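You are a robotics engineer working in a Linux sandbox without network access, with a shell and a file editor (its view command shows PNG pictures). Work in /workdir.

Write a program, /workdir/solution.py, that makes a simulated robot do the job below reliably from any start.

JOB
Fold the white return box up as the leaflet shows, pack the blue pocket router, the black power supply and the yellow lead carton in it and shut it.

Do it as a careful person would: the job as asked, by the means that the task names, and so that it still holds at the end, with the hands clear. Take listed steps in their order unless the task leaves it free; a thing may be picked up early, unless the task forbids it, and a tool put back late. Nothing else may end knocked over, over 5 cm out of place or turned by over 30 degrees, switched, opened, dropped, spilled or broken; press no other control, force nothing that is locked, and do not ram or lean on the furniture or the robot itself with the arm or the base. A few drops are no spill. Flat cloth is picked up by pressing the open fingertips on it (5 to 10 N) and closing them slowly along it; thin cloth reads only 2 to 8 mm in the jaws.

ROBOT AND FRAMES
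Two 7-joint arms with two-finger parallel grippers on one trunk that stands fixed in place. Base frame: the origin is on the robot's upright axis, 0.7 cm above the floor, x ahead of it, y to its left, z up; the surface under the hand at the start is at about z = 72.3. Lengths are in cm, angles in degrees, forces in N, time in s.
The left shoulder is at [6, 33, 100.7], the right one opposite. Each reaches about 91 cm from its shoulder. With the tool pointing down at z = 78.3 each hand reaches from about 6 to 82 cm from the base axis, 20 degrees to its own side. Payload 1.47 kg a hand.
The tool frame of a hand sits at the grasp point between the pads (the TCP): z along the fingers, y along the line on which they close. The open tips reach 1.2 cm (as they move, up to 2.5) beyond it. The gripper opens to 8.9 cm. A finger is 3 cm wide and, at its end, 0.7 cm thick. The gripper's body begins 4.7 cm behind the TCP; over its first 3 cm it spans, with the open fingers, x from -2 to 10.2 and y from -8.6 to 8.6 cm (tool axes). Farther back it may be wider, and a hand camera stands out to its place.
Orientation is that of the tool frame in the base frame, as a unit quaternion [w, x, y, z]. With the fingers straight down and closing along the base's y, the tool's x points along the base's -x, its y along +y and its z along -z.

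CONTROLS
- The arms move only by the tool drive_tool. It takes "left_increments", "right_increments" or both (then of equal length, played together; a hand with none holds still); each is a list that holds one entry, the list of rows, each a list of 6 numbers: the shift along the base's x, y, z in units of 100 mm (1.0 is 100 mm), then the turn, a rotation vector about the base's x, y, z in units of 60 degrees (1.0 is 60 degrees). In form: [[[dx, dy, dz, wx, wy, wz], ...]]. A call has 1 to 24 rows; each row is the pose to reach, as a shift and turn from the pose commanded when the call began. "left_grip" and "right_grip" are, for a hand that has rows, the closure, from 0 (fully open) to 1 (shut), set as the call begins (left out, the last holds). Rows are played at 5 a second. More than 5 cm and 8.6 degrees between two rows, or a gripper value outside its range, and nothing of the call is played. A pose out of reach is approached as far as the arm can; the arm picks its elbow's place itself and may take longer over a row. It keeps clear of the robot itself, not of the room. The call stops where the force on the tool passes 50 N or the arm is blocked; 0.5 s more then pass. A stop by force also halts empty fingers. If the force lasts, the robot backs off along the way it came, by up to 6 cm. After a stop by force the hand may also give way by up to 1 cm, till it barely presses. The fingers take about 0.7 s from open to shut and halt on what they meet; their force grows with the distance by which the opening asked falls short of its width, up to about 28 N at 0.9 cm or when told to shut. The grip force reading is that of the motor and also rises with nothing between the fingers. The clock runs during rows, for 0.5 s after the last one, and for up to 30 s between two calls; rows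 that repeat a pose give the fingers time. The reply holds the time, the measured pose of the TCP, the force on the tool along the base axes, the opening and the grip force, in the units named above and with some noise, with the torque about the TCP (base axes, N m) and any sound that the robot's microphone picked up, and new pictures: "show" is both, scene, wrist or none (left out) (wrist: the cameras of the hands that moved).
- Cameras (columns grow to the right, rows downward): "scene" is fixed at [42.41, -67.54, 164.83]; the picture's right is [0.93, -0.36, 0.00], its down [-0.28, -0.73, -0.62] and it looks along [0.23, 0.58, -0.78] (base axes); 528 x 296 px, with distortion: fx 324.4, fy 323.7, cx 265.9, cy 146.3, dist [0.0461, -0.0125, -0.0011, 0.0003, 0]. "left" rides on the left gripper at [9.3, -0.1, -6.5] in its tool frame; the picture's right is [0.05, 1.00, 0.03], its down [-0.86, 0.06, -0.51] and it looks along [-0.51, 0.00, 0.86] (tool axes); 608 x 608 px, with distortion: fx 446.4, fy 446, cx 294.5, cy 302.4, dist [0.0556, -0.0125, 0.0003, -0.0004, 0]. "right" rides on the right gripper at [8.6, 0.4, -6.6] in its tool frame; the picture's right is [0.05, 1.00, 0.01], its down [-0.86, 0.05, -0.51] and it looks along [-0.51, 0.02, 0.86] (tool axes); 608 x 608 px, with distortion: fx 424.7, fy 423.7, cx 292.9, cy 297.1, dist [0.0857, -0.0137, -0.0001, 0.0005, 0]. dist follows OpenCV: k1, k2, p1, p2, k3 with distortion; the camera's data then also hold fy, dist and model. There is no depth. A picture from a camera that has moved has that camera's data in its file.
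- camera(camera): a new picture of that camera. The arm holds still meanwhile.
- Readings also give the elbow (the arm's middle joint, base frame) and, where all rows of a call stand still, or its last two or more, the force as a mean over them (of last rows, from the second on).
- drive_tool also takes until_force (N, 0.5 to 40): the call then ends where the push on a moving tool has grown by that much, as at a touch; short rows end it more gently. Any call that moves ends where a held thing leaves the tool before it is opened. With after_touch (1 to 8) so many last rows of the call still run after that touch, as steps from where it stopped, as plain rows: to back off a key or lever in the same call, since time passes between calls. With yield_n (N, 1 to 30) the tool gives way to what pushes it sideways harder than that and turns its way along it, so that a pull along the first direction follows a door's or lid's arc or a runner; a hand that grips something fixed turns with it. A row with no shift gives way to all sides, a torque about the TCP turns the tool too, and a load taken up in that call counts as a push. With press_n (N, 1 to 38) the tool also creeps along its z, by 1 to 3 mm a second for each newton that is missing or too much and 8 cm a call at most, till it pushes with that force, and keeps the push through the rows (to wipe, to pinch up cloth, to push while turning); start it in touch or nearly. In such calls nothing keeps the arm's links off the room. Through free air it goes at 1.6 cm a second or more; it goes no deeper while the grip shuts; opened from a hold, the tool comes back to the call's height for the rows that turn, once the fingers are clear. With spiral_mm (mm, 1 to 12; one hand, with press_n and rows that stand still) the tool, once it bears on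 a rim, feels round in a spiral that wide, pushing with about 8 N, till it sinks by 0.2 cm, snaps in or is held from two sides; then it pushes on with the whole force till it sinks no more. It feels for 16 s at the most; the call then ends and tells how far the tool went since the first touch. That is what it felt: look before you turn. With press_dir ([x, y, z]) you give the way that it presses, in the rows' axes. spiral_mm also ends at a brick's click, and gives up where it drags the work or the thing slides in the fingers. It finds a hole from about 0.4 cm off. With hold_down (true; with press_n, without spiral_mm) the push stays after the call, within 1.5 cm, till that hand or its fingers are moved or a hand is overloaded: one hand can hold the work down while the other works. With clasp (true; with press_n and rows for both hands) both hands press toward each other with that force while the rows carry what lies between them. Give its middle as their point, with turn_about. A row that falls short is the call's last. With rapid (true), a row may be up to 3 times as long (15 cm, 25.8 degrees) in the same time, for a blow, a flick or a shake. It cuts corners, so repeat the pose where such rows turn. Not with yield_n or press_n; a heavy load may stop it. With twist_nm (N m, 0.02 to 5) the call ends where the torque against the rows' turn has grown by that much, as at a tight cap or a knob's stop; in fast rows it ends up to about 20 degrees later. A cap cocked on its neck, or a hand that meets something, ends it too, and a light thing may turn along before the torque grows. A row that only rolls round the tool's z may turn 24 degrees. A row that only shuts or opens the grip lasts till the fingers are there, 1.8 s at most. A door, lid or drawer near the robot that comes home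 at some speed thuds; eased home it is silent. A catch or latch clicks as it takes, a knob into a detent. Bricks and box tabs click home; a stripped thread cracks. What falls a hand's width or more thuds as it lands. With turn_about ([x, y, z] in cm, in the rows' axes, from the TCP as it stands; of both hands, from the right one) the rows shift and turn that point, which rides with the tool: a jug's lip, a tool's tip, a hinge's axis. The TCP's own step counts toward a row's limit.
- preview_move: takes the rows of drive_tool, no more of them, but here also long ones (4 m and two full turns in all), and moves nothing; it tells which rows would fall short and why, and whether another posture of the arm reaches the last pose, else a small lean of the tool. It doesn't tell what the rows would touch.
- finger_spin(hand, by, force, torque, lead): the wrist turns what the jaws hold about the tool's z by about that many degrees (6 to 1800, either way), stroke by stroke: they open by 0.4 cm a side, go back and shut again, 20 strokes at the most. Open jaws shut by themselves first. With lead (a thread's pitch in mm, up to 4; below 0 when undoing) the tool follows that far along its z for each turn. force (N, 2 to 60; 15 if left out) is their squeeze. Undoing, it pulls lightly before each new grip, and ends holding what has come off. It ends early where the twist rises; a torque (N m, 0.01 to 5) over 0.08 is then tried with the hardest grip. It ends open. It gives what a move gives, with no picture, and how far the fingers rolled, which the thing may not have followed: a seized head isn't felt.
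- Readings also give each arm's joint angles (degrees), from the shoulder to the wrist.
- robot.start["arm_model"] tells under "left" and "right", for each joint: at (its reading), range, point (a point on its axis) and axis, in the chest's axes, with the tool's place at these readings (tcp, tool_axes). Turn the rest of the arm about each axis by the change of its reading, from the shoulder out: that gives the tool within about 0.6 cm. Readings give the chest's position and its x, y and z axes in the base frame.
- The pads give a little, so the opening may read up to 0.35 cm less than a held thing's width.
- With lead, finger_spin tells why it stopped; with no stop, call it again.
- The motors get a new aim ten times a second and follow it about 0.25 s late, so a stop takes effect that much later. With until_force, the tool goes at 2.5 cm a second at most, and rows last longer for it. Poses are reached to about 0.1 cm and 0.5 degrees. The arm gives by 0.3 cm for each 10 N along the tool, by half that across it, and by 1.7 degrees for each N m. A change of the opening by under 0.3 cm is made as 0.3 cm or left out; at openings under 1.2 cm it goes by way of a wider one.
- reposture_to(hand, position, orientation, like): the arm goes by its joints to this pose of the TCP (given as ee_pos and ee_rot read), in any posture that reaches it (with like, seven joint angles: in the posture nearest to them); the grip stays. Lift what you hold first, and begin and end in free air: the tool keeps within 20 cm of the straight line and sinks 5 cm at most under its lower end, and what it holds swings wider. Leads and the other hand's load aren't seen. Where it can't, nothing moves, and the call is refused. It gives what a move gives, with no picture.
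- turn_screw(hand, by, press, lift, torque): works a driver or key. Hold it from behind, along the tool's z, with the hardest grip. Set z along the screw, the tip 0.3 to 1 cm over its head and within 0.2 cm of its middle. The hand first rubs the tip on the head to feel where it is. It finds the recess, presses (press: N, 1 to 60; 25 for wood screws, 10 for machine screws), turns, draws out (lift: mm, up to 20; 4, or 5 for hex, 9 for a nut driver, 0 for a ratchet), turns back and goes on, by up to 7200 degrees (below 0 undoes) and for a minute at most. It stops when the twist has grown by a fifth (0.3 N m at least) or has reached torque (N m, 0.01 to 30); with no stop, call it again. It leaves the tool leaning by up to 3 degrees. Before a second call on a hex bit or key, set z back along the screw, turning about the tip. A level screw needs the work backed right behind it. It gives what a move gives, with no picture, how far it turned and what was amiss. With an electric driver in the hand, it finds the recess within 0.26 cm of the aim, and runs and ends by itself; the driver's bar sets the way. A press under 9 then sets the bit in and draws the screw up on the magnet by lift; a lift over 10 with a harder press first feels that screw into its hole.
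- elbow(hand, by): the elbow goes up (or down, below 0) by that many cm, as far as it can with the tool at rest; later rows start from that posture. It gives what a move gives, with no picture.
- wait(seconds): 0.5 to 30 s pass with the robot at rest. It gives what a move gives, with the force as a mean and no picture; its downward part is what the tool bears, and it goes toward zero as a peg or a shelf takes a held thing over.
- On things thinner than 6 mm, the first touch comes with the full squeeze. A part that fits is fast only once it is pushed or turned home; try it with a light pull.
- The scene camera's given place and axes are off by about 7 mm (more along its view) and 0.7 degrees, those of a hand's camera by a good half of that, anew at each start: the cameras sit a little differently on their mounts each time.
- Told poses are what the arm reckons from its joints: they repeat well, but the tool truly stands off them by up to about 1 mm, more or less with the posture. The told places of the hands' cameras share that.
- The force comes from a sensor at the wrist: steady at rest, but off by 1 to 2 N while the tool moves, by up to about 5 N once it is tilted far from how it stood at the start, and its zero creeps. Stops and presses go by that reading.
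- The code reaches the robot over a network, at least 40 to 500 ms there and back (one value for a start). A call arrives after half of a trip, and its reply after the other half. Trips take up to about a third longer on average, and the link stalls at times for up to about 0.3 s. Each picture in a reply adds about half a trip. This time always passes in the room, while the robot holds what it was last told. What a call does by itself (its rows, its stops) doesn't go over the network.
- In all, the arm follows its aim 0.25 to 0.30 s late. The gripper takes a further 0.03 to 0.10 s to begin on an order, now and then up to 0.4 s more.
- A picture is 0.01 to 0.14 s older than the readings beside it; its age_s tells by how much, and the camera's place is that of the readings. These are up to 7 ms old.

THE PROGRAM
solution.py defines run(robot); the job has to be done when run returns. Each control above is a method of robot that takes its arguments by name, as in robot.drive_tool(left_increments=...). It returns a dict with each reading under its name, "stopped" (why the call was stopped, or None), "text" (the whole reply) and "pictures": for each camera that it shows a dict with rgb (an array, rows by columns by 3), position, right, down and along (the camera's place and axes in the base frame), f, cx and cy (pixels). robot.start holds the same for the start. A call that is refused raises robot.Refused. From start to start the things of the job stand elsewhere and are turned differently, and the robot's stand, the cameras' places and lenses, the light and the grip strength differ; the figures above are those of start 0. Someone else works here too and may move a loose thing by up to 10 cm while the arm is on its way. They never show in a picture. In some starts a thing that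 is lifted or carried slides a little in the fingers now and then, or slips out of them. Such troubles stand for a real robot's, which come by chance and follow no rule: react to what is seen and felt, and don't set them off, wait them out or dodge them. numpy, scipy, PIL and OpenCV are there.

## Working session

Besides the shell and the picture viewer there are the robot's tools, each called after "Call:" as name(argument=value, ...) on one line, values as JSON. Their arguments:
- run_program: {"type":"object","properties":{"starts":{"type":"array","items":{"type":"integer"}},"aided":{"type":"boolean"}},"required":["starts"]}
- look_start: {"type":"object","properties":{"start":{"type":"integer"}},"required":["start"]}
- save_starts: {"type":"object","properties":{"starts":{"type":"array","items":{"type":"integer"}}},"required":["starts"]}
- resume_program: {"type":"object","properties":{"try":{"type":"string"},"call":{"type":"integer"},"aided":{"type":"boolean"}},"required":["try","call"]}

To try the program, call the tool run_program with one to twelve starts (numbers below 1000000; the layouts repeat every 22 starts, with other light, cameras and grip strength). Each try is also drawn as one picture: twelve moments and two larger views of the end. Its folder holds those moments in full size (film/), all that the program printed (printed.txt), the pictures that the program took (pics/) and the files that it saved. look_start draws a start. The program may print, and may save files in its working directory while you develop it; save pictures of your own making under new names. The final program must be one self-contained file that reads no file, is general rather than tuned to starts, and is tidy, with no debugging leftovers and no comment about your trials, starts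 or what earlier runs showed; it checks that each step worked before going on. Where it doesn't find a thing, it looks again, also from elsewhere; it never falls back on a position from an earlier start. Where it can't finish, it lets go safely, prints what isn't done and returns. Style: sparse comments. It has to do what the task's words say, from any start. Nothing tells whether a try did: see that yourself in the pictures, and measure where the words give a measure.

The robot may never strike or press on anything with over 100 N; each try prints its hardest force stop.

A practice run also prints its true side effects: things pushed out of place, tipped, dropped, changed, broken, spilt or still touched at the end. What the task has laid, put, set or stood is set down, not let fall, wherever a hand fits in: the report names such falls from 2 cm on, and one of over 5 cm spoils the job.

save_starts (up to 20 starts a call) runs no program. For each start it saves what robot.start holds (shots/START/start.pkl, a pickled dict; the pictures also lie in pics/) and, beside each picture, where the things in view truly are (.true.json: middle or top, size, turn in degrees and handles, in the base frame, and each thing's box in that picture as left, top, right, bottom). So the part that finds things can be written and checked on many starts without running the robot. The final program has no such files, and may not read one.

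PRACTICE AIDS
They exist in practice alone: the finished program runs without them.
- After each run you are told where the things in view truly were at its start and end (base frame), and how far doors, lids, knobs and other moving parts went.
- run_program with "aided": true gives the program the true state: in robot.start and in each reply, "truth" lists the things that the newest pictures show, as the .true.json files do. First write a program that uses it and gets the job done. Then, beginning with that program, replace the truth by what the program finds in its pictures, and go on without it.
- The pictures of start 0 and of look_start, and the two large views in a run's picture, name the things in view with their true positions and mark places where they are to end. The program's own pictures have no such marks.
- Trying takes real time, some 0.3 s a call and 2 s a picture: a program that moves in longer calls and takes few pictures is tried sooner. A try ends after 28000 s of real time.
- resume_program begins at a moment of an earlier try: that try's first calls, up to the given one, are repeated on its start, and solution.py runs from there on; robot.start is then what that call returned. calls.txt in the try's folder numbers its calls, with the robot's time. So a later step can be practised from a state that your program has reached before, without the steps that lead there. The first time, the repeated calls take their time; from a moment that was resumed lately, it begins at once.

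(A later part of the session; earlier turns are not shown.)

```bash
cd /workdir && ls && wc -l core.py vision.py job.py pack.py dev.py off.py && cat B M L
```

```text
B
L
M
S
am.py
core.py
dev.py
ed.py
exp.py
exp_z.py
fitk.py
job.py
job_049.py
lay.py
lib0.py
lib1.py
off.py
pack.py
pack_049.py
pics
runs
shots
solution.py
start0
truth.py
tv.py
v
vis0.py
vision.py
vision_049.py
  191 core.py
  391 vision.py
  566 job.py
  271 pack.py
   93 dev.py
   28 off.py
 1540 total
#!/usr/bin/env python3
"./B = final; ./B dev = with tracing; ./B RUNDIRPREFIX N 'code' = resume after the look at call N"
import sys,glob,pickle
a=sys.argv[1:]
s='\n\n'.join(open(f'/workdir/{n}.py').read() for n in ('core','vision','job','pack'))
if a: s+='\n\n'+open('/workdir/dev.py').read()
if len(a)>1:
    d=glob.glob(f'/workdir/runs/{a[0]}*')[0]; L={l['n']:l for l in pickle.load(open(d+'/looks.pkl','rb'))}
    s+=f"\nBLOB={L[int(a[1])]['state']!r}\ndef resumed(job):\n"+''.join('    '+l+'\n' for l in a[2].split('\n'))
compile(s,'s','exec'); open('/workdir/solution.py','w').write(s)
#!/usr/bin/env python3
"short digest of a run's log"
import sys,glob,re
p=sys.argv[1] if len(sys.argv)>1 else sorted(glob.glob('/workdir/runs/*'))[-1].split('/')[-1][:3]
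for d in sorted(glob.glob(f'/workdir/runs/{p}'+('' if '_' in p else '*'))):
    out=[]; last=None; lp=None
    for l in open(d+'/log.txt'):
        l=re.sub(r'\s+',' ',l.strip()).replace("'",'')
        m=re.match(r'(\d+) (\w+) t\d+ q([\d.]+) \((.*?)\)( err\[(.*?)\][-\d.]*)?(.*)',l)
        if m:
            n,tag,q,pos,_,err,rest=m.groups(); P=[float(x) for x in pos.split(',')]; t=''
            if lp is None or max(abs(a-b) for a,b in zip(P,lp))>.6: t+=f' ({pos})'; lp=P
            if float(q)<.66: t+=' q'+q[1:]
            if err and max(abs(float(x)) for x in err.split())>.2: t+=f' err[{err}]'
            for nm,a,b in re.findall(r'([a-z]+[+-]?) (-?\d+)(?:/(-?\d+))?',rest):
                main=(tag,nm[:4]) in (('fold_sides','side'),('fold_ear','fear'),('fold_ear','bear'),('fold_wings','wing')) or nm in('front','top','back','lid','flap','base') and (tag!='hold' or nm=='base')
                off=b and abs(int(a)-int(b))>4 and nm!='back'
                if main or off: t+=f' {nm} {a}'+(f'/{b}' if off else '')
            if t: out.append((f'| {n} {tag}' if tag!=last else f'; {n}')+t); last=tag
        elif re.match(r'\d+ (blue|black|yello) True',l):
            e=re.search(r'err\[(.*?)\] (-?\d+)',l)
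            if e and (max(abs(float(x)) for x in e[1].split())>.9 or abs(int(e[2]))>6): out.append('\n '+l+'\n')
        elif re.match(r'\d+ (raised|pressed|tucked|tipped|upright)',l):
            out.append('{'+' '.join(l.split()[:2])+' '+' '.join(' '.join(x) for x in re.findall(r'(front|top|inner|back|lid) (-?\d+)',l))+'}')
        elif 'heard: click' in l: out.append('CLICK'*l.count('click,')+'CLICK')
        else: out.append('\n '+l[:210]+'\n')
    print('##',d.split('/')[-1],re.sub(r'\n\s*\n','\n',' '.join(out)))
#!/bin/bash
# ./L [runprefix] [file]
cd /workdir; p=${1:-$(ls runs | tail -1 | cut -c1-3)}
for d in runs/$p*; do echo "## $d $(tail -1 $d/calls.txt | cut -c1-40)"; cat $d/${2:-log.txt} | sed "s/'//g; s/array//g; s/  */ /g; s/\[ /[/g; s/ \]/]/g; s/\([ [-]\)0\./\1./g"; done
```

```bash
cd /workdir && cat core.py
```

```text
"""Folds the return box, packs the three things into it and shuts the lid."""
from collections import namedtuple
from contextlib import contextmanager

import cv2
import numpy as np
from scipy.spatial.transform import Rotation

X, Y, Z = np.eye(3)
SIDE = {'left': 1, 'right': -1}
TIP = 2.43
END = np.array([0, 0, TIP])
JOINT_STIFFNESS = np.array([1570, 1200, 732, 740, 639, 788, 1e4]) * 100
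MOST_GIVE = 2.8


class Failed(Exception):
    """A step did not work."""


def vec(*a):
    return np.array(a, float)


def norm(a):
    return float(np.linalg.norm(a))


def cs(deg):
    return np.cos(np.radians(deg)), np.sin(np.radians(deg))


def wrap(deg, period=360):
    return (deg + period / 2) % period - period / 2


def heading(d):
    return float(np.degrees(np.arctan2(d[1], d[0])))


def from_rotvec(w):
    return cv2.Rodrigues(np.array(w, float))[0]


def to_rotvec(R):
    return Rotation.from_matrix(R).as_rotvec()


def rot(axis, deg):
    return from_rotvec(np.radians(deg) * np.asarray(axis))


def down(camera, toward=0, lean=0):
    """Fingers down, the camera at one azimuth and the hand leaning toward another."""
    return rot(rot(Z, toward) @ Y, lean) @ rot(Z, camera) @ np.diag([1., -1, -1])


def split_turn(R):
    """The camera's azimuth and the lean, as a rotation vector."""
    camera = heading((R[0, 0] - R[1, 1], R[1, 0] + R[0, 1]))
    return camera, to_rotvec(R @ down(camera).T)


class Arm:
    def __init__(self, model, chest):
        self.at = np.array(model['at'])
        self.points = np.array(model['point']) + chest
        self.axes = np.array(model['axis'])
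        self.tcp = np.array(model['tcp']) + chest
        self.shoulder = self.points[0]

    def chain(self, angles):
        R, t, points, axes = np.eye(3), np.zeros(3), [], []
        for p, a, turn in zip(self.points, self.axes, angles - self.at):
            p, a = R @ p + t, R @ a
            points.append(p)
            axes.append(a)
            Q = rot(a, turn)
            R, t = Q @ R, Q @ (t - p) + p
        return R @ self.tcp + t, np.array(points), np.array(axes)

    def roll(self, pose):
        """The arm's bearing, and the camera's azimuth within the wrist's range about it."""
        bearing = heading(pose[0] - self.shoulder)
        return bearing, bearing + wrap(split_turn(pose[1])[0] - bearing)

    def spare_reach(self, pose):
        p, z = pose[0] - self.shoulder, pose[1][:, 2]
        out = p - z * (p @ z)
        return 64.9 - norm(p - 24.7 * z - 7.6 * out / norm(out))

    def within_reach(self, pose):
        radial = rot(Z, heading(pose[0] - self.shoulder)) @ X
        return pose[0] - 1.1 * max(.6 - self.spare_reach(pose), 0) * radial, pose[1]


class Hands:
    """Both arms, in the base frame. A pose is the TCP's position and its rotation matrix."""

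    def __init__(self, robot):
        self.robot = robot
        self.last = robot.start
        chest = np.array(self.last['chest position'])
        self.arm = {h: Arm(self.last['arm_model'][h], chest) for h in SIDE}
        self.aim = {h: self.pose(h) for h in SIDE}
        self.zero = {h: np.zeros(3) for h in SIDE}
        self.heard = ''

    def pose(self, h):
        w, x, y, z = self.last[h + '_ee_rot']
        return vec(*self.last[h + '_ee_pos']), Rotation.from_quat([x, y, z, w]).as_matrix()

    def force(self, h):
        return vec(*self.last.get(h + '_mean force', self.last[h + '_contact_force'])) - self.zero[h]

    def tare(self, h):
        self.zero[h] = self.zero[h] + self.force(h)

    def opening(self, h):
        return self.last[h + '_gripper_width']

    def pressing(self, h, pose, force):
        """The aim at which the springy arm stands at this pose and exerts this force."""
        tcp, points, axes = self.arm[h].chain(np.array(self.last[h + '_joint angles']))
        z = pose[1][:, 2]
        give = np.cross(axes, tcp + TIP * z - points) @ force / JOINT_STIFFNESS
        shift = np.cross(axes, tcp - points).T @ give + .021 * force + .011 * z * (z @ force)
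        share = MOST_GIVE / max(norm(shift), MOST_GIVE)
        return pose[0] + share * shift, from_rotvec(share * axes.T @ give) @ pose[1]

    def between(self, h, a, b, n):
        az0, az1 = self.arm[h].roll(a)[1], self.arm[h].roll(b)[1]
        lean0, lean1 = split_turn(a[1])[1], split_turn(b[1])[1]
        return [(a[0] + t * (b[0] - a[0]), from_rotvec(lean0 + t * (lean1 - lean0)) @ down(az0 + t * (az1 - az0)))
                for t in np.arange(1, n + 1) / n]

    def rows_needed(self, h, a, b, step):
        turn = abs(self.arm[h].roll(a)[1] - self.arm[h].roll(b)[1])
        turn += np.degrees(norm(split_turn(a[1])[1] - split_turn(b[1])[1]))
        return int(np.ceil(max(norm(b[0] - a[0]) / step, turn / 8, 1)))

    def move(self, goals, step=4., rest=0, grip=None, **options):
        """Drives each hand through its poses. Tells whether an asked-for touch ended the move."""
        paths = {h: [self.aim[h]] for h in goals}
        for poses in zip(*goals.values()):
            n = max(self.rows_needed(h, paths[h][-1], pose, step) for h, pose in zip(goals, poses))
            for h, pose in zip(goals, poses):
                paths[h] += self.between(h, paths[h][-1], pose, n)
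        paths = {h: path[1:] + path[-1:] * rest for h, path in paths.items()}
        total = len(next(iter(paths.values())))
        for rows in np.array_split(np.arange(total), -(-total // 24)):
            call = dict(options)
            for h, path in paths.items():
                p, R = self.aim[h]
                call[h + '_increments'] = [[np.r_[(path[i][0] - p) / 10, np.degrees(to_rotvec(path[i][1] @ R.T)) / 60].tolist()
                                            for i in rows]]
                if grip is not None:
                    call[h + '_grip'] = float(np.clip(grip, 0, 1))
            self.note(self.robot.drive_tool(**call))
            self.aim.update({h: path[rows[-1]] for h, path in paths.items()})
            trouble = self.last['stopped'] or ('out of reach' in self.last['text'] and 'a pose was out of reach')
            if trouble:
                self.aim = {h: self.pose(h) for h in SIDE}
                if 'until_force' in options and self.last['stopped']:
                    return True
                raise Failed(trouble)
        return False

    def note(self, reply):
        self.last = reply
        self.heard += str(reply.get('heard') or '')

    def wait(self, seconds):
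        self.note(self.robot.wait(seconds=seconds))

    def elbow_up(self, h, pose):
        """Goes to a pose in free air in the plain posture with the elbow up."""
        bearing, camera = self.arm[h].roll(pose)
        sign = np.sign(self.arm[h].axes[0][2])
        like = vec(sign * bearing, 10, 0, 90, 0, 80, sign * (bearing - camera))
        x, y, z, w = Rotation.from_matrix(pose[1]).as_quat().tolist()
        try:
            self.note(self.robot.reposture_to(hand=h, position=pose[0].tolist(), orientation=[w, x, y, z], like=like.tolist()))
            self.aim[h] = self.pose(h)
        except self.robot.Refused:
            self.move({h: [pose]})

    def picture(self, camera):
        return self.robot.camera(camera=camera)['pictures'][camera]
```

```bash
cd /workdir && cat vision.py
```

```text
def mirrored(half):
    return half + [(-u, v) for u, v in reversed(half)]


def box_panels():
    """The flat blank as name: (parent, point on the crease, way out from it, outline)."""
    panels = {
        'base': (None, (0, 8.15), (0, -1), mirrored([(10.15, -8.15), (10.15, 8.15)])),
        'front': ('base', (0, -8.15), (0, -1), mirrored([(10.3, -12.85), (10.3, -8.15)])),
        'top': ('front', (0, -12.85), (0, -1), mirrored([(9.85, -13.55), (9.85, -12.85)])),
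        'inner': ('top', (0, -13.55), (0, -1), mirrored([(9.85, -18.05), (9.85, -13.55)])),
        'back': (None, (0, 8.15), (0, 1), mirrored([(10.15, 8.15), (10.15, 12.85)])),
        'lid': ('back', (0, 12.85), (0, 1), mirrored([(9.7, 12.85), (9.7, 28.15)])),
        'flap': ('lid', (0, 28.15), (0, 1), mirrored([(9.15, 28.15), (8., 32.)]))}
    for s in (1, -1):
        for name, parent, crease, out, outline in (
                ('side', 'base', (10.15, 0), (1, 0), [(10.15, -7.7), (14.85, -7.7), (14.85, 7.85), (10.15, 7.85)]),
                ('front ear', ('side', s), (0, -7.7), (0, -1),
                 [(10.45, -13.87), (13.6, -13.87), (14.66, -11.9), (14.66, -7.7), (10.45, -7.7)]),
                ('back ear', ('side', s), (0, 7.85), (0, 1),
                 [(10.45, 7.85), (14.66, 7.85), (14.66, 11.3), (13.6, 13.2), (10.45, 13.2)]),
                ('wing', 'lid', (9.7, 0), (1, 0),
                 [(9.7, 13.4), (10.45, 13.5), (11.3, 14.1), (12.05, 14.9), (12.85, 16.2), (13.6, 17.7), (13.6, 26.), (9.7, 27.5)]),
                ('tab', 'inner', (0, -18.05), (0, -1), [(4.2, -18.35), (7., -18.35), (7.3, -18.05), (3.9, -18.05)])):
            panels[name, s] = parent, (s * crease[0], crease[1]), (s * out[0], out[1]), [(s * u, v) for u, v in outline[::s]]
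    return {name: (parent, vec(*crease, .15), vec(*out, 0), np.array([(u, v, .15) for u, v in outline]))
            for name, (parent, crease, out, outline) in panels.items()}


PANELS = box_panels()


def edge_points(outline, spacing=.5):
    """Points along a flat outline, with the outward direction at each."""
    points, outward = [], []
    for a, b in zip(outline, np.roll(outline, -1, 0)):
        n = int(norm(b - a) / spacing)
        for t in (np.arange(n) + .5) / max(n, 1):
            points.append(a + t * (b - a))
            outward.append(np.cross(b - a, Z) / norm(b - a))
    return np.array(points), np.array(outward)


def within(outline, points, margin=0.):
    """Which points lie in a convex, anticlockwise outline."""
    d = (np.roll(outline, -1, 0) - outline)[:, :2]
    n = d[:, ::-1] * [1, -1] / np.linalg.norm(d, axis=1)[:, None]
    return (points[..., :2] @ n.T - (outline[:, :2] * n).sum(1) < margin).all(-1)


EDGES = [edge_points(panel[3]) for panel in PANELS.values()]
EDGE_PANEL = np.concatenate([np.full(len(e[0]), i) for i, e in enumerate(EDGES)])
EDGE_POINT, EDGE_OUT = (np.concatenate(part) for part in zip(*EDGES))


def on_crease(name, points):
    creases = [(crease, out) for other, (parent, crease, out, _) in PANELS.items() if name in (other, parent)]
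    return np.any([abs((points - crease) @ out) < .01 for crease, out in creases], 0)


EDGE_CUT = ~np.concatenate([on_crease(name, e[0]) for name, e in zip(PANELS, EDGES)])


class Box(dict):
    """Place (x, y, z, yaw) and crease angles. Its frame has u away from the robot and v toward the lid."""

    def __missing__(self, key):
        return 0.

    def changed(self, values):
        return Box({**self, **values})

    def frame(self):
        c, s = cs(self['yaw'])
        m = np.sign(s) or 1
        return vec(self['x'], self['y'], self['z']), np.array([[m * s, c, 0], [-m * c, s, 0], [0, 0, 1]])

    def to_base(self, p):
        origin, axes = self.frame()
        return origin + np.asarray(p, float) @ axes.T

    def from_base(self, p):
        origin, axes = self.frame()
        return (p - origin) @ axes

    def apart(self, other):
        return max(norm(self.to_base(v * Y) - other.to_base(v * Y)) for v in (-10, 25))

    def placements(self):
        placed = {None: self.frame()}
        for name, (parent, crease, out, _) in PANELS.items():
            t, R = placed[parent]
            if self[name]:
                Q = rot((out[1], -out[0], 0), self[name])
                t, R = t + R @ (crease - Q @ crease), R @ Q
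            placed[name] = t, R
        return tuple(np.array(part) for part in zip(*[placed[name] for name in PANELS]))

    def first_hit(self, eye, points):
        """Where each ray from the eye first meets the card, as a share of the way to its point."""
        first = np.full(len(points), np.inf)
        for t, R, panel in zip(*self.placements(), PANELS.values()):
            e, d = (eye - t) @ R, (points - eye) @ R
            share = (.15 + .15 * np.sign(e[2] - .15) - e[2]) / np.where(abs(d[:, 2]) < 1e-9, 1e-9, d[:, 2])
            hit = (share > 0) & within(panel[3], e + share[:, None] * d, .02)
            first = np.minimum(first, np.where(hit, share, np.inf))
        return first


class View:
    """One picture. Its mount holds the correction of that camera's place and turn, shared by all its views."""

    def __init__(self, name, picture, mount, pose=None, opening=0.):
        self.name, self.data, self.mount = name, picture, mount
        self.axes = np.array([picture['right'], picture['down'], picture['along']]).T
        self.rgb = cv2.GaussianBlur(picture['rgb'].astype('f4'), (0, 0), .8) + 4
        self.light = self.rgb @ np.float32([.1, .2, .7])
        self.clear = np.zeros(self.light.shape, 'f4')
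        self.clear[3:-3, 3:-3] = 1
        if pose is not None:
            self.hide_fingers(pose, opening / 2)

    def hide_fingers(self, pose, gap):
        slabs = [(2.7, gap - .3, gap + 1.6, 1.9), (-1.2, gap - .3, gap + 2., 2.),
                 (-2.4, gap - 2, gap + 4.5, 2.4), (-4.7, -.1, gap + 7, 2.6)]
        for s in (1, -1):
            for pair in zip(slabs, slabs[1:]):
                corners = [(x, s * y, z) for z, y0, y1, half in pair for y in (y0, y1) for x in (half, -half)]
                pixels = self.project(pose[0] + np.array(corners) @ pose[1].T)
                cv2.fillConvexPoly(self.clear, cv2.convexHull(np.int32(pixels)), 0)

    def eye(self):
        return self.data['position'] + self.axes @ self.mount[:3]

    def turned_axes(self):
        return self.axes @ from_rotvec(np.radians(self.mount[3:]))

    def project(self, points):
        c = self.data
        d = (points - self.eye()) @ self.turned_axes()
        x, y = (d[..., i] / np.maximum(d[..., 2], .1) for i in (0, 1))
        r2 = np.minimum(x * x + y * y, 2)
        k1, k2, p1, p2, k3 = c.get('dist', np.zeros(5))
        g = 1 + r2 * (k1 + r2 * (k2 + r2 * k3))
        return np.stack([c['f'] * (x * g + 2 * p1 * x * y + p2 * (r2 + 2 * x * x)) + c['cx'],
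                         c.get('fy', c['f']) * (y * g + p1 * (r2 + 2 * y * y) + 2 * p2 * x * y) + c['cy']], -1)

    def sample(self, image, pixels):
        pixels = np.clip(pixels, -9, 9999).astype('f4')
        return cv2.remap(image, pixels[..., 0], pixels[..., 1], cv2.INTER_LINEAR, borderMode=cv2.BORDER_REPLICATE)

    def plan(self, points):
        """The colours on a grid of points, and where they can be seen."""
        pixels = self.project(points)
        return self.sample(self.rgb, pixels), self.sample(self.clear, pixels) > .99

    def find_edges(self, image, pixels, normals, reach):
        """Where the image falls most steeply along each normal, and by what share of its level."""
        steps = np.arange(-int(reach.max()) - 2, int(reach.max()) + 3)
        lines = pixels[:, None] + steps[:, None] * normals[:, None]
        profile = self.sample(image, lines)
        fall = profile[:, :-2] - profile[:, 2:]
        off = abs(steps[1:-1]) / reach[:, None]
        clear = ((self.sample(self.clear, lines)[:, 1:-1] > .99) | (off > 1)).all(1)
        rows, best = np.arange(len(fall)), np.clip(np.argmax(fall * (1 - .5 * off ** 2) * (off <= 1), 1), 1, fall.shape[1] - 2)
        a, b, c = (fall[rows, best + k] for k in (-1, 0, 1))
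        shift = steps[1:-1][best] + np.clip(.5 * (c - a) / np.maximum(2 * b - a - c, 1e-6), -1, 1)
        return pixels + shift[:, None] * normals, b / profile[rows, best] * ((b >= a) & (b >= c)), clear


def grid(xs, ys, z):
    return np.stack(np.broadcast_arrays(xs[:, None], ys[None], z), -1)


def evened_gradient(image, scale):
    """The gradient, with strong and faint edges made alike."""
    g = np.stack(np.gradient(cv2.GaussianBlur(image, (0, 0), .8)), -1)
    size = np.linalg.norm(g, axis=-1, keepdims=True)
    return g * size / (size ** 2 + scale ** 2)


def slopes(views, points, feature, scale):
    """The mean over the views of a feature's gradient on the table."""
    total, count = 0, 0
    for view in views:
        rgb, seen = view.plan(points)
        seen = cv2.erode(np.uint8(seen), np.ones((5, 5)))[..., None]
        total, count = total + seen * evened_gradient(feature(np.log(rgb)), scale), count + seen
    return np.float32(total / np.maximum(count, 1))


def search_blank(views, z):
    """The flat blank's rough place: where its outline best meets edges from light to dark."""
    xs, ys = np.arange(0, 112, .5), np.arange(-80, 80, .5)
    field = cv2.GaussianBlur(slopes(views, grid(xs, ys, z + .3), lambda c: c[..., 2], .06), (0, 0), 2)[::2, ::2]
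    outer = ~np.any([within(panel[3], EDGE_POINT + 1.2 * EDGE_OUT, .3) for panel in PANELS.values()], 0)
    points, outward = EDGE_POINT[outer][::2] - 7 * Y, EDGE_OUT[outer][::2]
    best = -np.inf, None
    for yaw in np.arange(-178.5, 180, 3):
        R = rot(Z, yaw - 90)
        score = -sum(field[30 + i:82 + i, 30 + j:130 + j] @ n[:2]
                     for (i, j, _), n in zip(np.int32(np.round(points @ R.T)), np.float32(outward @ R.T)))
        i, j = np.unravel_index(score.argmax(), score.shape)
        if score[i, j] > best[0]:
            x, y, _ = vec(30 + i, j - 50, 0) - 7 * R @ Y
            best = score[i, j], Box(x=x, y=y, z=z, yaw=yaw)
    return best[1]


def visible_edges(box, view):
    """The box's outline and the dark cut edges of its raised panels, as they should appear in the picture."""
    t, R = (part[EDGE_PANEL] for part in box.placements())
    eye = view.eye()
    facing = np.einsum('ni,ni->n', eye - t, R[:, :, 2]) - .15
    local = EDGE_POINT + .15 * np.sign(facing)[:, None] * Z
    points, out = t + np.einsum('nij,nj->ni', R, local), np.einsum('nij,nj->ni', R, EDGE_OUT)
    distance = np.linalg.norm(points - eye, axis=1)
    along = np.cross(R[:, :, 2], out)
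    across = np.cross(along, points - eye)
    across *= (np.sign(np.einsum('ni,ni->n', across, out)) / np.linalg.norm(across, axis=1))[:, None]
    use = (abs(facing) / distance > .1) & (box.first_hit(eye, points) > 1 - .4 / distance)
    outline = np.all([np.isinf(box.first_hit(eye, points + beyond * across)) for beyond in (.3, .7)], 0)
    end_on = np.einsum('ni,ni->n', eye - points, out) / distance > .5
    use &= outline | (EDGE_CUT & end_on & (points[:, 2] > box['z'] + 1.5))
    pixels = view.project(points)
    use &= view.sample(view.clear, pixels[None])[0] > .99
    pixels, points = pixels[use], points[use]
    normals = (view.project(points + .1 * along[use]) - pixels)[:, ::-1] * [1, -1]
    sense = np.sign(((view.project(points + .1 * across[use]) - pixels) * normals).sum(1))
    normals *= (sense / np.linalg.norm(normals, axis=1))[:, None]
    return dict(panel=EDGE_PANEL[use], local=local[use], distance=distance[use], points=points, pixels=pixels, normals=normals)


def match_outline(box, view, reach):
    """Pairs the box's edges with edges in the picture."""
    edges = visible_edges(box, view)
    if not len(edges['panel']):
        return None
    reach = np.maximum(3, reach * view.data['f'] / edges['distance'])
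    edges['found'], strength, clear = view.find_edges(view.light, edges['pixels'], edges['normals'], reach)
    edges['weight'] = np.clip(strength / .06 - .5, 0, 1)
    return {key: values[clear] for key, values in edges.items()}


def search_near(box, views):
    """The rough place of a box that has been pushed aside."""
    shifts = grid(np.arange(-11, 12.), np.arange(-11, 12.), 0).reshape(-1, 1, 3)
    boxes = [box.changed({'yaw': box['yaw'] + turn}) for turn in range(-24, 25, 3)]
    scores = np.zeros((len(boxes), len(shifts)))
    for view in views:
        field = cv2.GaussianBlur(evened_gradient(np.log(view.light), .02) * view.clear[..., None], (0, 0), 8)
        for score, turned in zip(scores, boxes):
            edges = visible_edges(turned, view)
            if len(edges['panel']):
                score -= (view.sample(field, view.project(edges['points'] + shifts)) * edges['normals'][:, ::-1]).sum((1, 2))
    i, j = np.unravel_index(scores.argmax(), scores.shape)
    return boxes[i].changed({'x': box['x'] + shifts[j, 0, 0], 'y': box['y'] + shifts[j, 0, 1]})


def misfit(box, view, match):
    t, R = (part[match['panel']] for part in box.placements())
    return ((view.project(t + np.einsum('nij,nj->ni', R, match['local'])) - match['found']) * match['normals']).sum(1)


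def robust_step(residuals, x, weight, spread, scale):
    """One Gauss-Newton step that discounts outliers; spread tells how far each unknown may be from zero."""
    r = residuals(x)
    J = np.array([(residuals(x + d) - r) / .01 for d in np.eye(len(x)) * .01]).T
    step = np.zeros(len(x))
    for _ in range(5):
        w = weight / (1 + ((r + J @ step) / scale) ** 2) ** 2 / (2 * scale) ** 2
        step = -np.linalg.solve(J.T @ (w[:, None] * J) + np.diag(spread ** -2.), J.T @ (w * r) + x / spread ** 2)
    return x + step


def fit_box(box, views, free, reaches=(1.5, 1., .6, .4, .25), calibrate=False):
    """Fits the free values (name: spread) to the views. Also gives the share of the outline that was found."""
    mounts = list({view.name: view.mount for view in views}.values()) if calibrate else []
    spread = np.array(list(free.values()) + [.4] * 6 * len(mounts))
    x = np.concatenate([np.zeros(len(free))] + mounts)

    def apply(x):
        for mount, values in zip(mounts, x[len(free):].reshape(-1, 6)):
            mount[:] = values
        return box.changed({name: box[name] + d for name, d in zip(free, x)})

    def residuals(x):
        now = apply(x)
        return np.concatenate([misfit(now, view, match) for view, match in matches])

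    for reach in reaches:
        matches = [(view, match_outline(apply(x), view, reach)) for view in views]
        matches = [(view, match) for view, match in matches if match]
        if sum(len(match['panel']) for _, match in matches) < 30:
            return box, 0.
        weight = np.concatenate([match['weight'] for _, match in matches])
        x = robust_step(residuals, x, weight, spread, max(1.5, 8 * reach))
    return apply(x), float(np.mean((abs(residuals(x)) < 2) * weight))


def support(box, views, reach=.35):
    """How well the views bear a box out: edges found, less edges missed."""
    matches = [match_outline(box, view, reach) for view in views]
    return sum((match['weight'] - .6).sum() for match in matches if match)


def likeliest(box, views, options):
    return max((box.changed(option) for option in options), key=lambda other: support(other, views))


def find_table_edge(views, z):
    """The table's near edge, where the dull floor gives way to wood: a point on it and the way in."""
    xs, ys = np.arange(5, 75, .4), np.arange(-60, 60, .4)
    field = slopes(views, grid(xs, ys, z), lambda c: c[..., 0] - c[..., 2], .04)[..., 0]
    starts, slants = np.arange(18, 60, .2), np.arange(-.3, .3, .004)
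    rows = np.clip(np.round((starts[:, None, None] + slants[:, None] * ys - xs[0]) / .4), 0, len(xs) - 1).astype(int)
    score = field[rows, np.arange(len(ys))].sum(-1)
    i, j = np.unravel_index(score.argmax(), score.shape)
    return vec(starts[i], 0, z), vec(1, -slants[j], 0) / np.hypot(1, slants[j])


class Thing:
    """A thing to pack: its rough size, how like it a colour is (as logs), and its place in the box."""

    def __init__(self, name, length, width, likeness, least, slot, across):
        self.name, self.usual, self.likeness, self.least = name, vec(length, width), likeness, least
        self.slot, self.across = slot, across
        self.at, self.yaw, self.size = None, 0., self.usual

    def outline(self):
        corners = np.array([(a, b, 0) for a in (-.5, 0, .5) for b in (-.5, 0, .5)]) * (*self.size, 0)
        return self.at + corners @ rot(Z, self.yaw).T


def things_to_pack():
    return [Thing('blue pocket router', 8.2, 5.6, lambda c: c[..., 2] - c[..., 0], .25, (-4.6, .3), False),
            Thing('black power supply', 5.6, 4., lambda c: -c.max(-1) - .5 * abs(c[..., 2] - c[..., 0]), .45, (3.6, -2.5), True),
            Thing('yellow lead carton', 9., 4.5, lambda c: 1.3 * c[..., 1] - c[..., 2], .25, (3.55, 3.1), True)]


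def spot_thing(view, white, thing, edge, around=None):
    """The best match for a thing in one view, as (merit, place, yaw, size), or None."""
    step, (corner, inward) = .2, edge
    z = corner[2] + 1.1
    middle, half = ((58, 0), (40, 72)) if around is None else (around, (20, 20))
    points = grid(*[np.arange(m - h, m + h, step) for m, h in zip(middle, half)], z)
    rgb, seen = view.plan(points)
    usable = seen & ((points - corner) @ inward > -1.5)
    like = cv2.morphologyEx(np.float32(thing.likeness(np.log(rgb / white))), cv2.MORPH_CLOSE, np.ones((3, 3)))
    disc = cv2.getStructuringElement(cv2.MORPH_ELLIPSE, (7, 7))
    best = None
    for level in thing.least + np.arange(-.4, 1., .08):
        mask = cv2.morphologyEx(np.uint8((like > level) & usable), cv2.MORPH_OPEN, np.ones((3, 3)))
        for contour in cv2.findContours(mask, cv2.RETR_LIST, cv2.CHAIN_APPROX_SIMPLE)[0]:
            if not .6 < cv2.contourArea(contour) * step ** 2 / thing.usual.prod() < 2.3:
                continue
            blob = cv2.morphologyEx(cv2.drawContours(0 * mask, [contour], 0, 1, -1), cv2.MORPH_OPEN, disc)
            near = cv2.dilate(blob, disc)
            ring = (cv2.dilate(near, disc, iterations=2) > near) & usable
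            if not blob.any() or not ring.any() or not seen[near > 0].all():
                continue
            inside, outside = np.median(like[blob > 0]), np.median(like[ring])
            centre, size, yaw = cv2.minAreaRect(np.float32(points[blob > 0][:, :2]))
            filled = blob.sum() * step ** 2 / np.prod(np.add(size, step))
            ray = (vec(*centre, z) - view.eye()) @ rot(Z, yaw)
            size = np.add(size, step / 2) - 1.8 * abs(ray[:2] / ray[2])
            if size[0] < size[1]:
                size, yaw = size[::-1], yaw + 90
            error = abs(np.log(np.maximum(size, .1) / thing.usual)).max()
            if inside < thing.least or inside - outside < .18 or filled < .75 or error > .3:
                continue
            merit = filled - error + min(inside - outside, .8) - .5 * abs((level - outside) / (inside - outside) - .45)
            if best is None or merit > best[0]:
                best = merit, vec(*centre, corner[2]), yaw, size
    return best


def wood_seen(view, white, points, edge):
    """Where on a grid this view shows bare table."""
    rgb, seen = view.plan(points)
    warmth = np.log(rgb[..., 0] / white[0]) - np.log(rgb[..., 2] / white[2])
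    depth = (points - edge[0]) @ edge[1]
    sample = seen & (depth > 2) & (depth < 30) & (warmth > .15)
    return seen & (warmth > .55 * np.median(warmth[sample])) if sample.any() else sample


def card_colour(view, box):
    rgb, seen = view.plan(box.to_base(grid(np.arange(-8, 8.), np.arange(-16, 30.), .3)))
    return rgb[seen]
```

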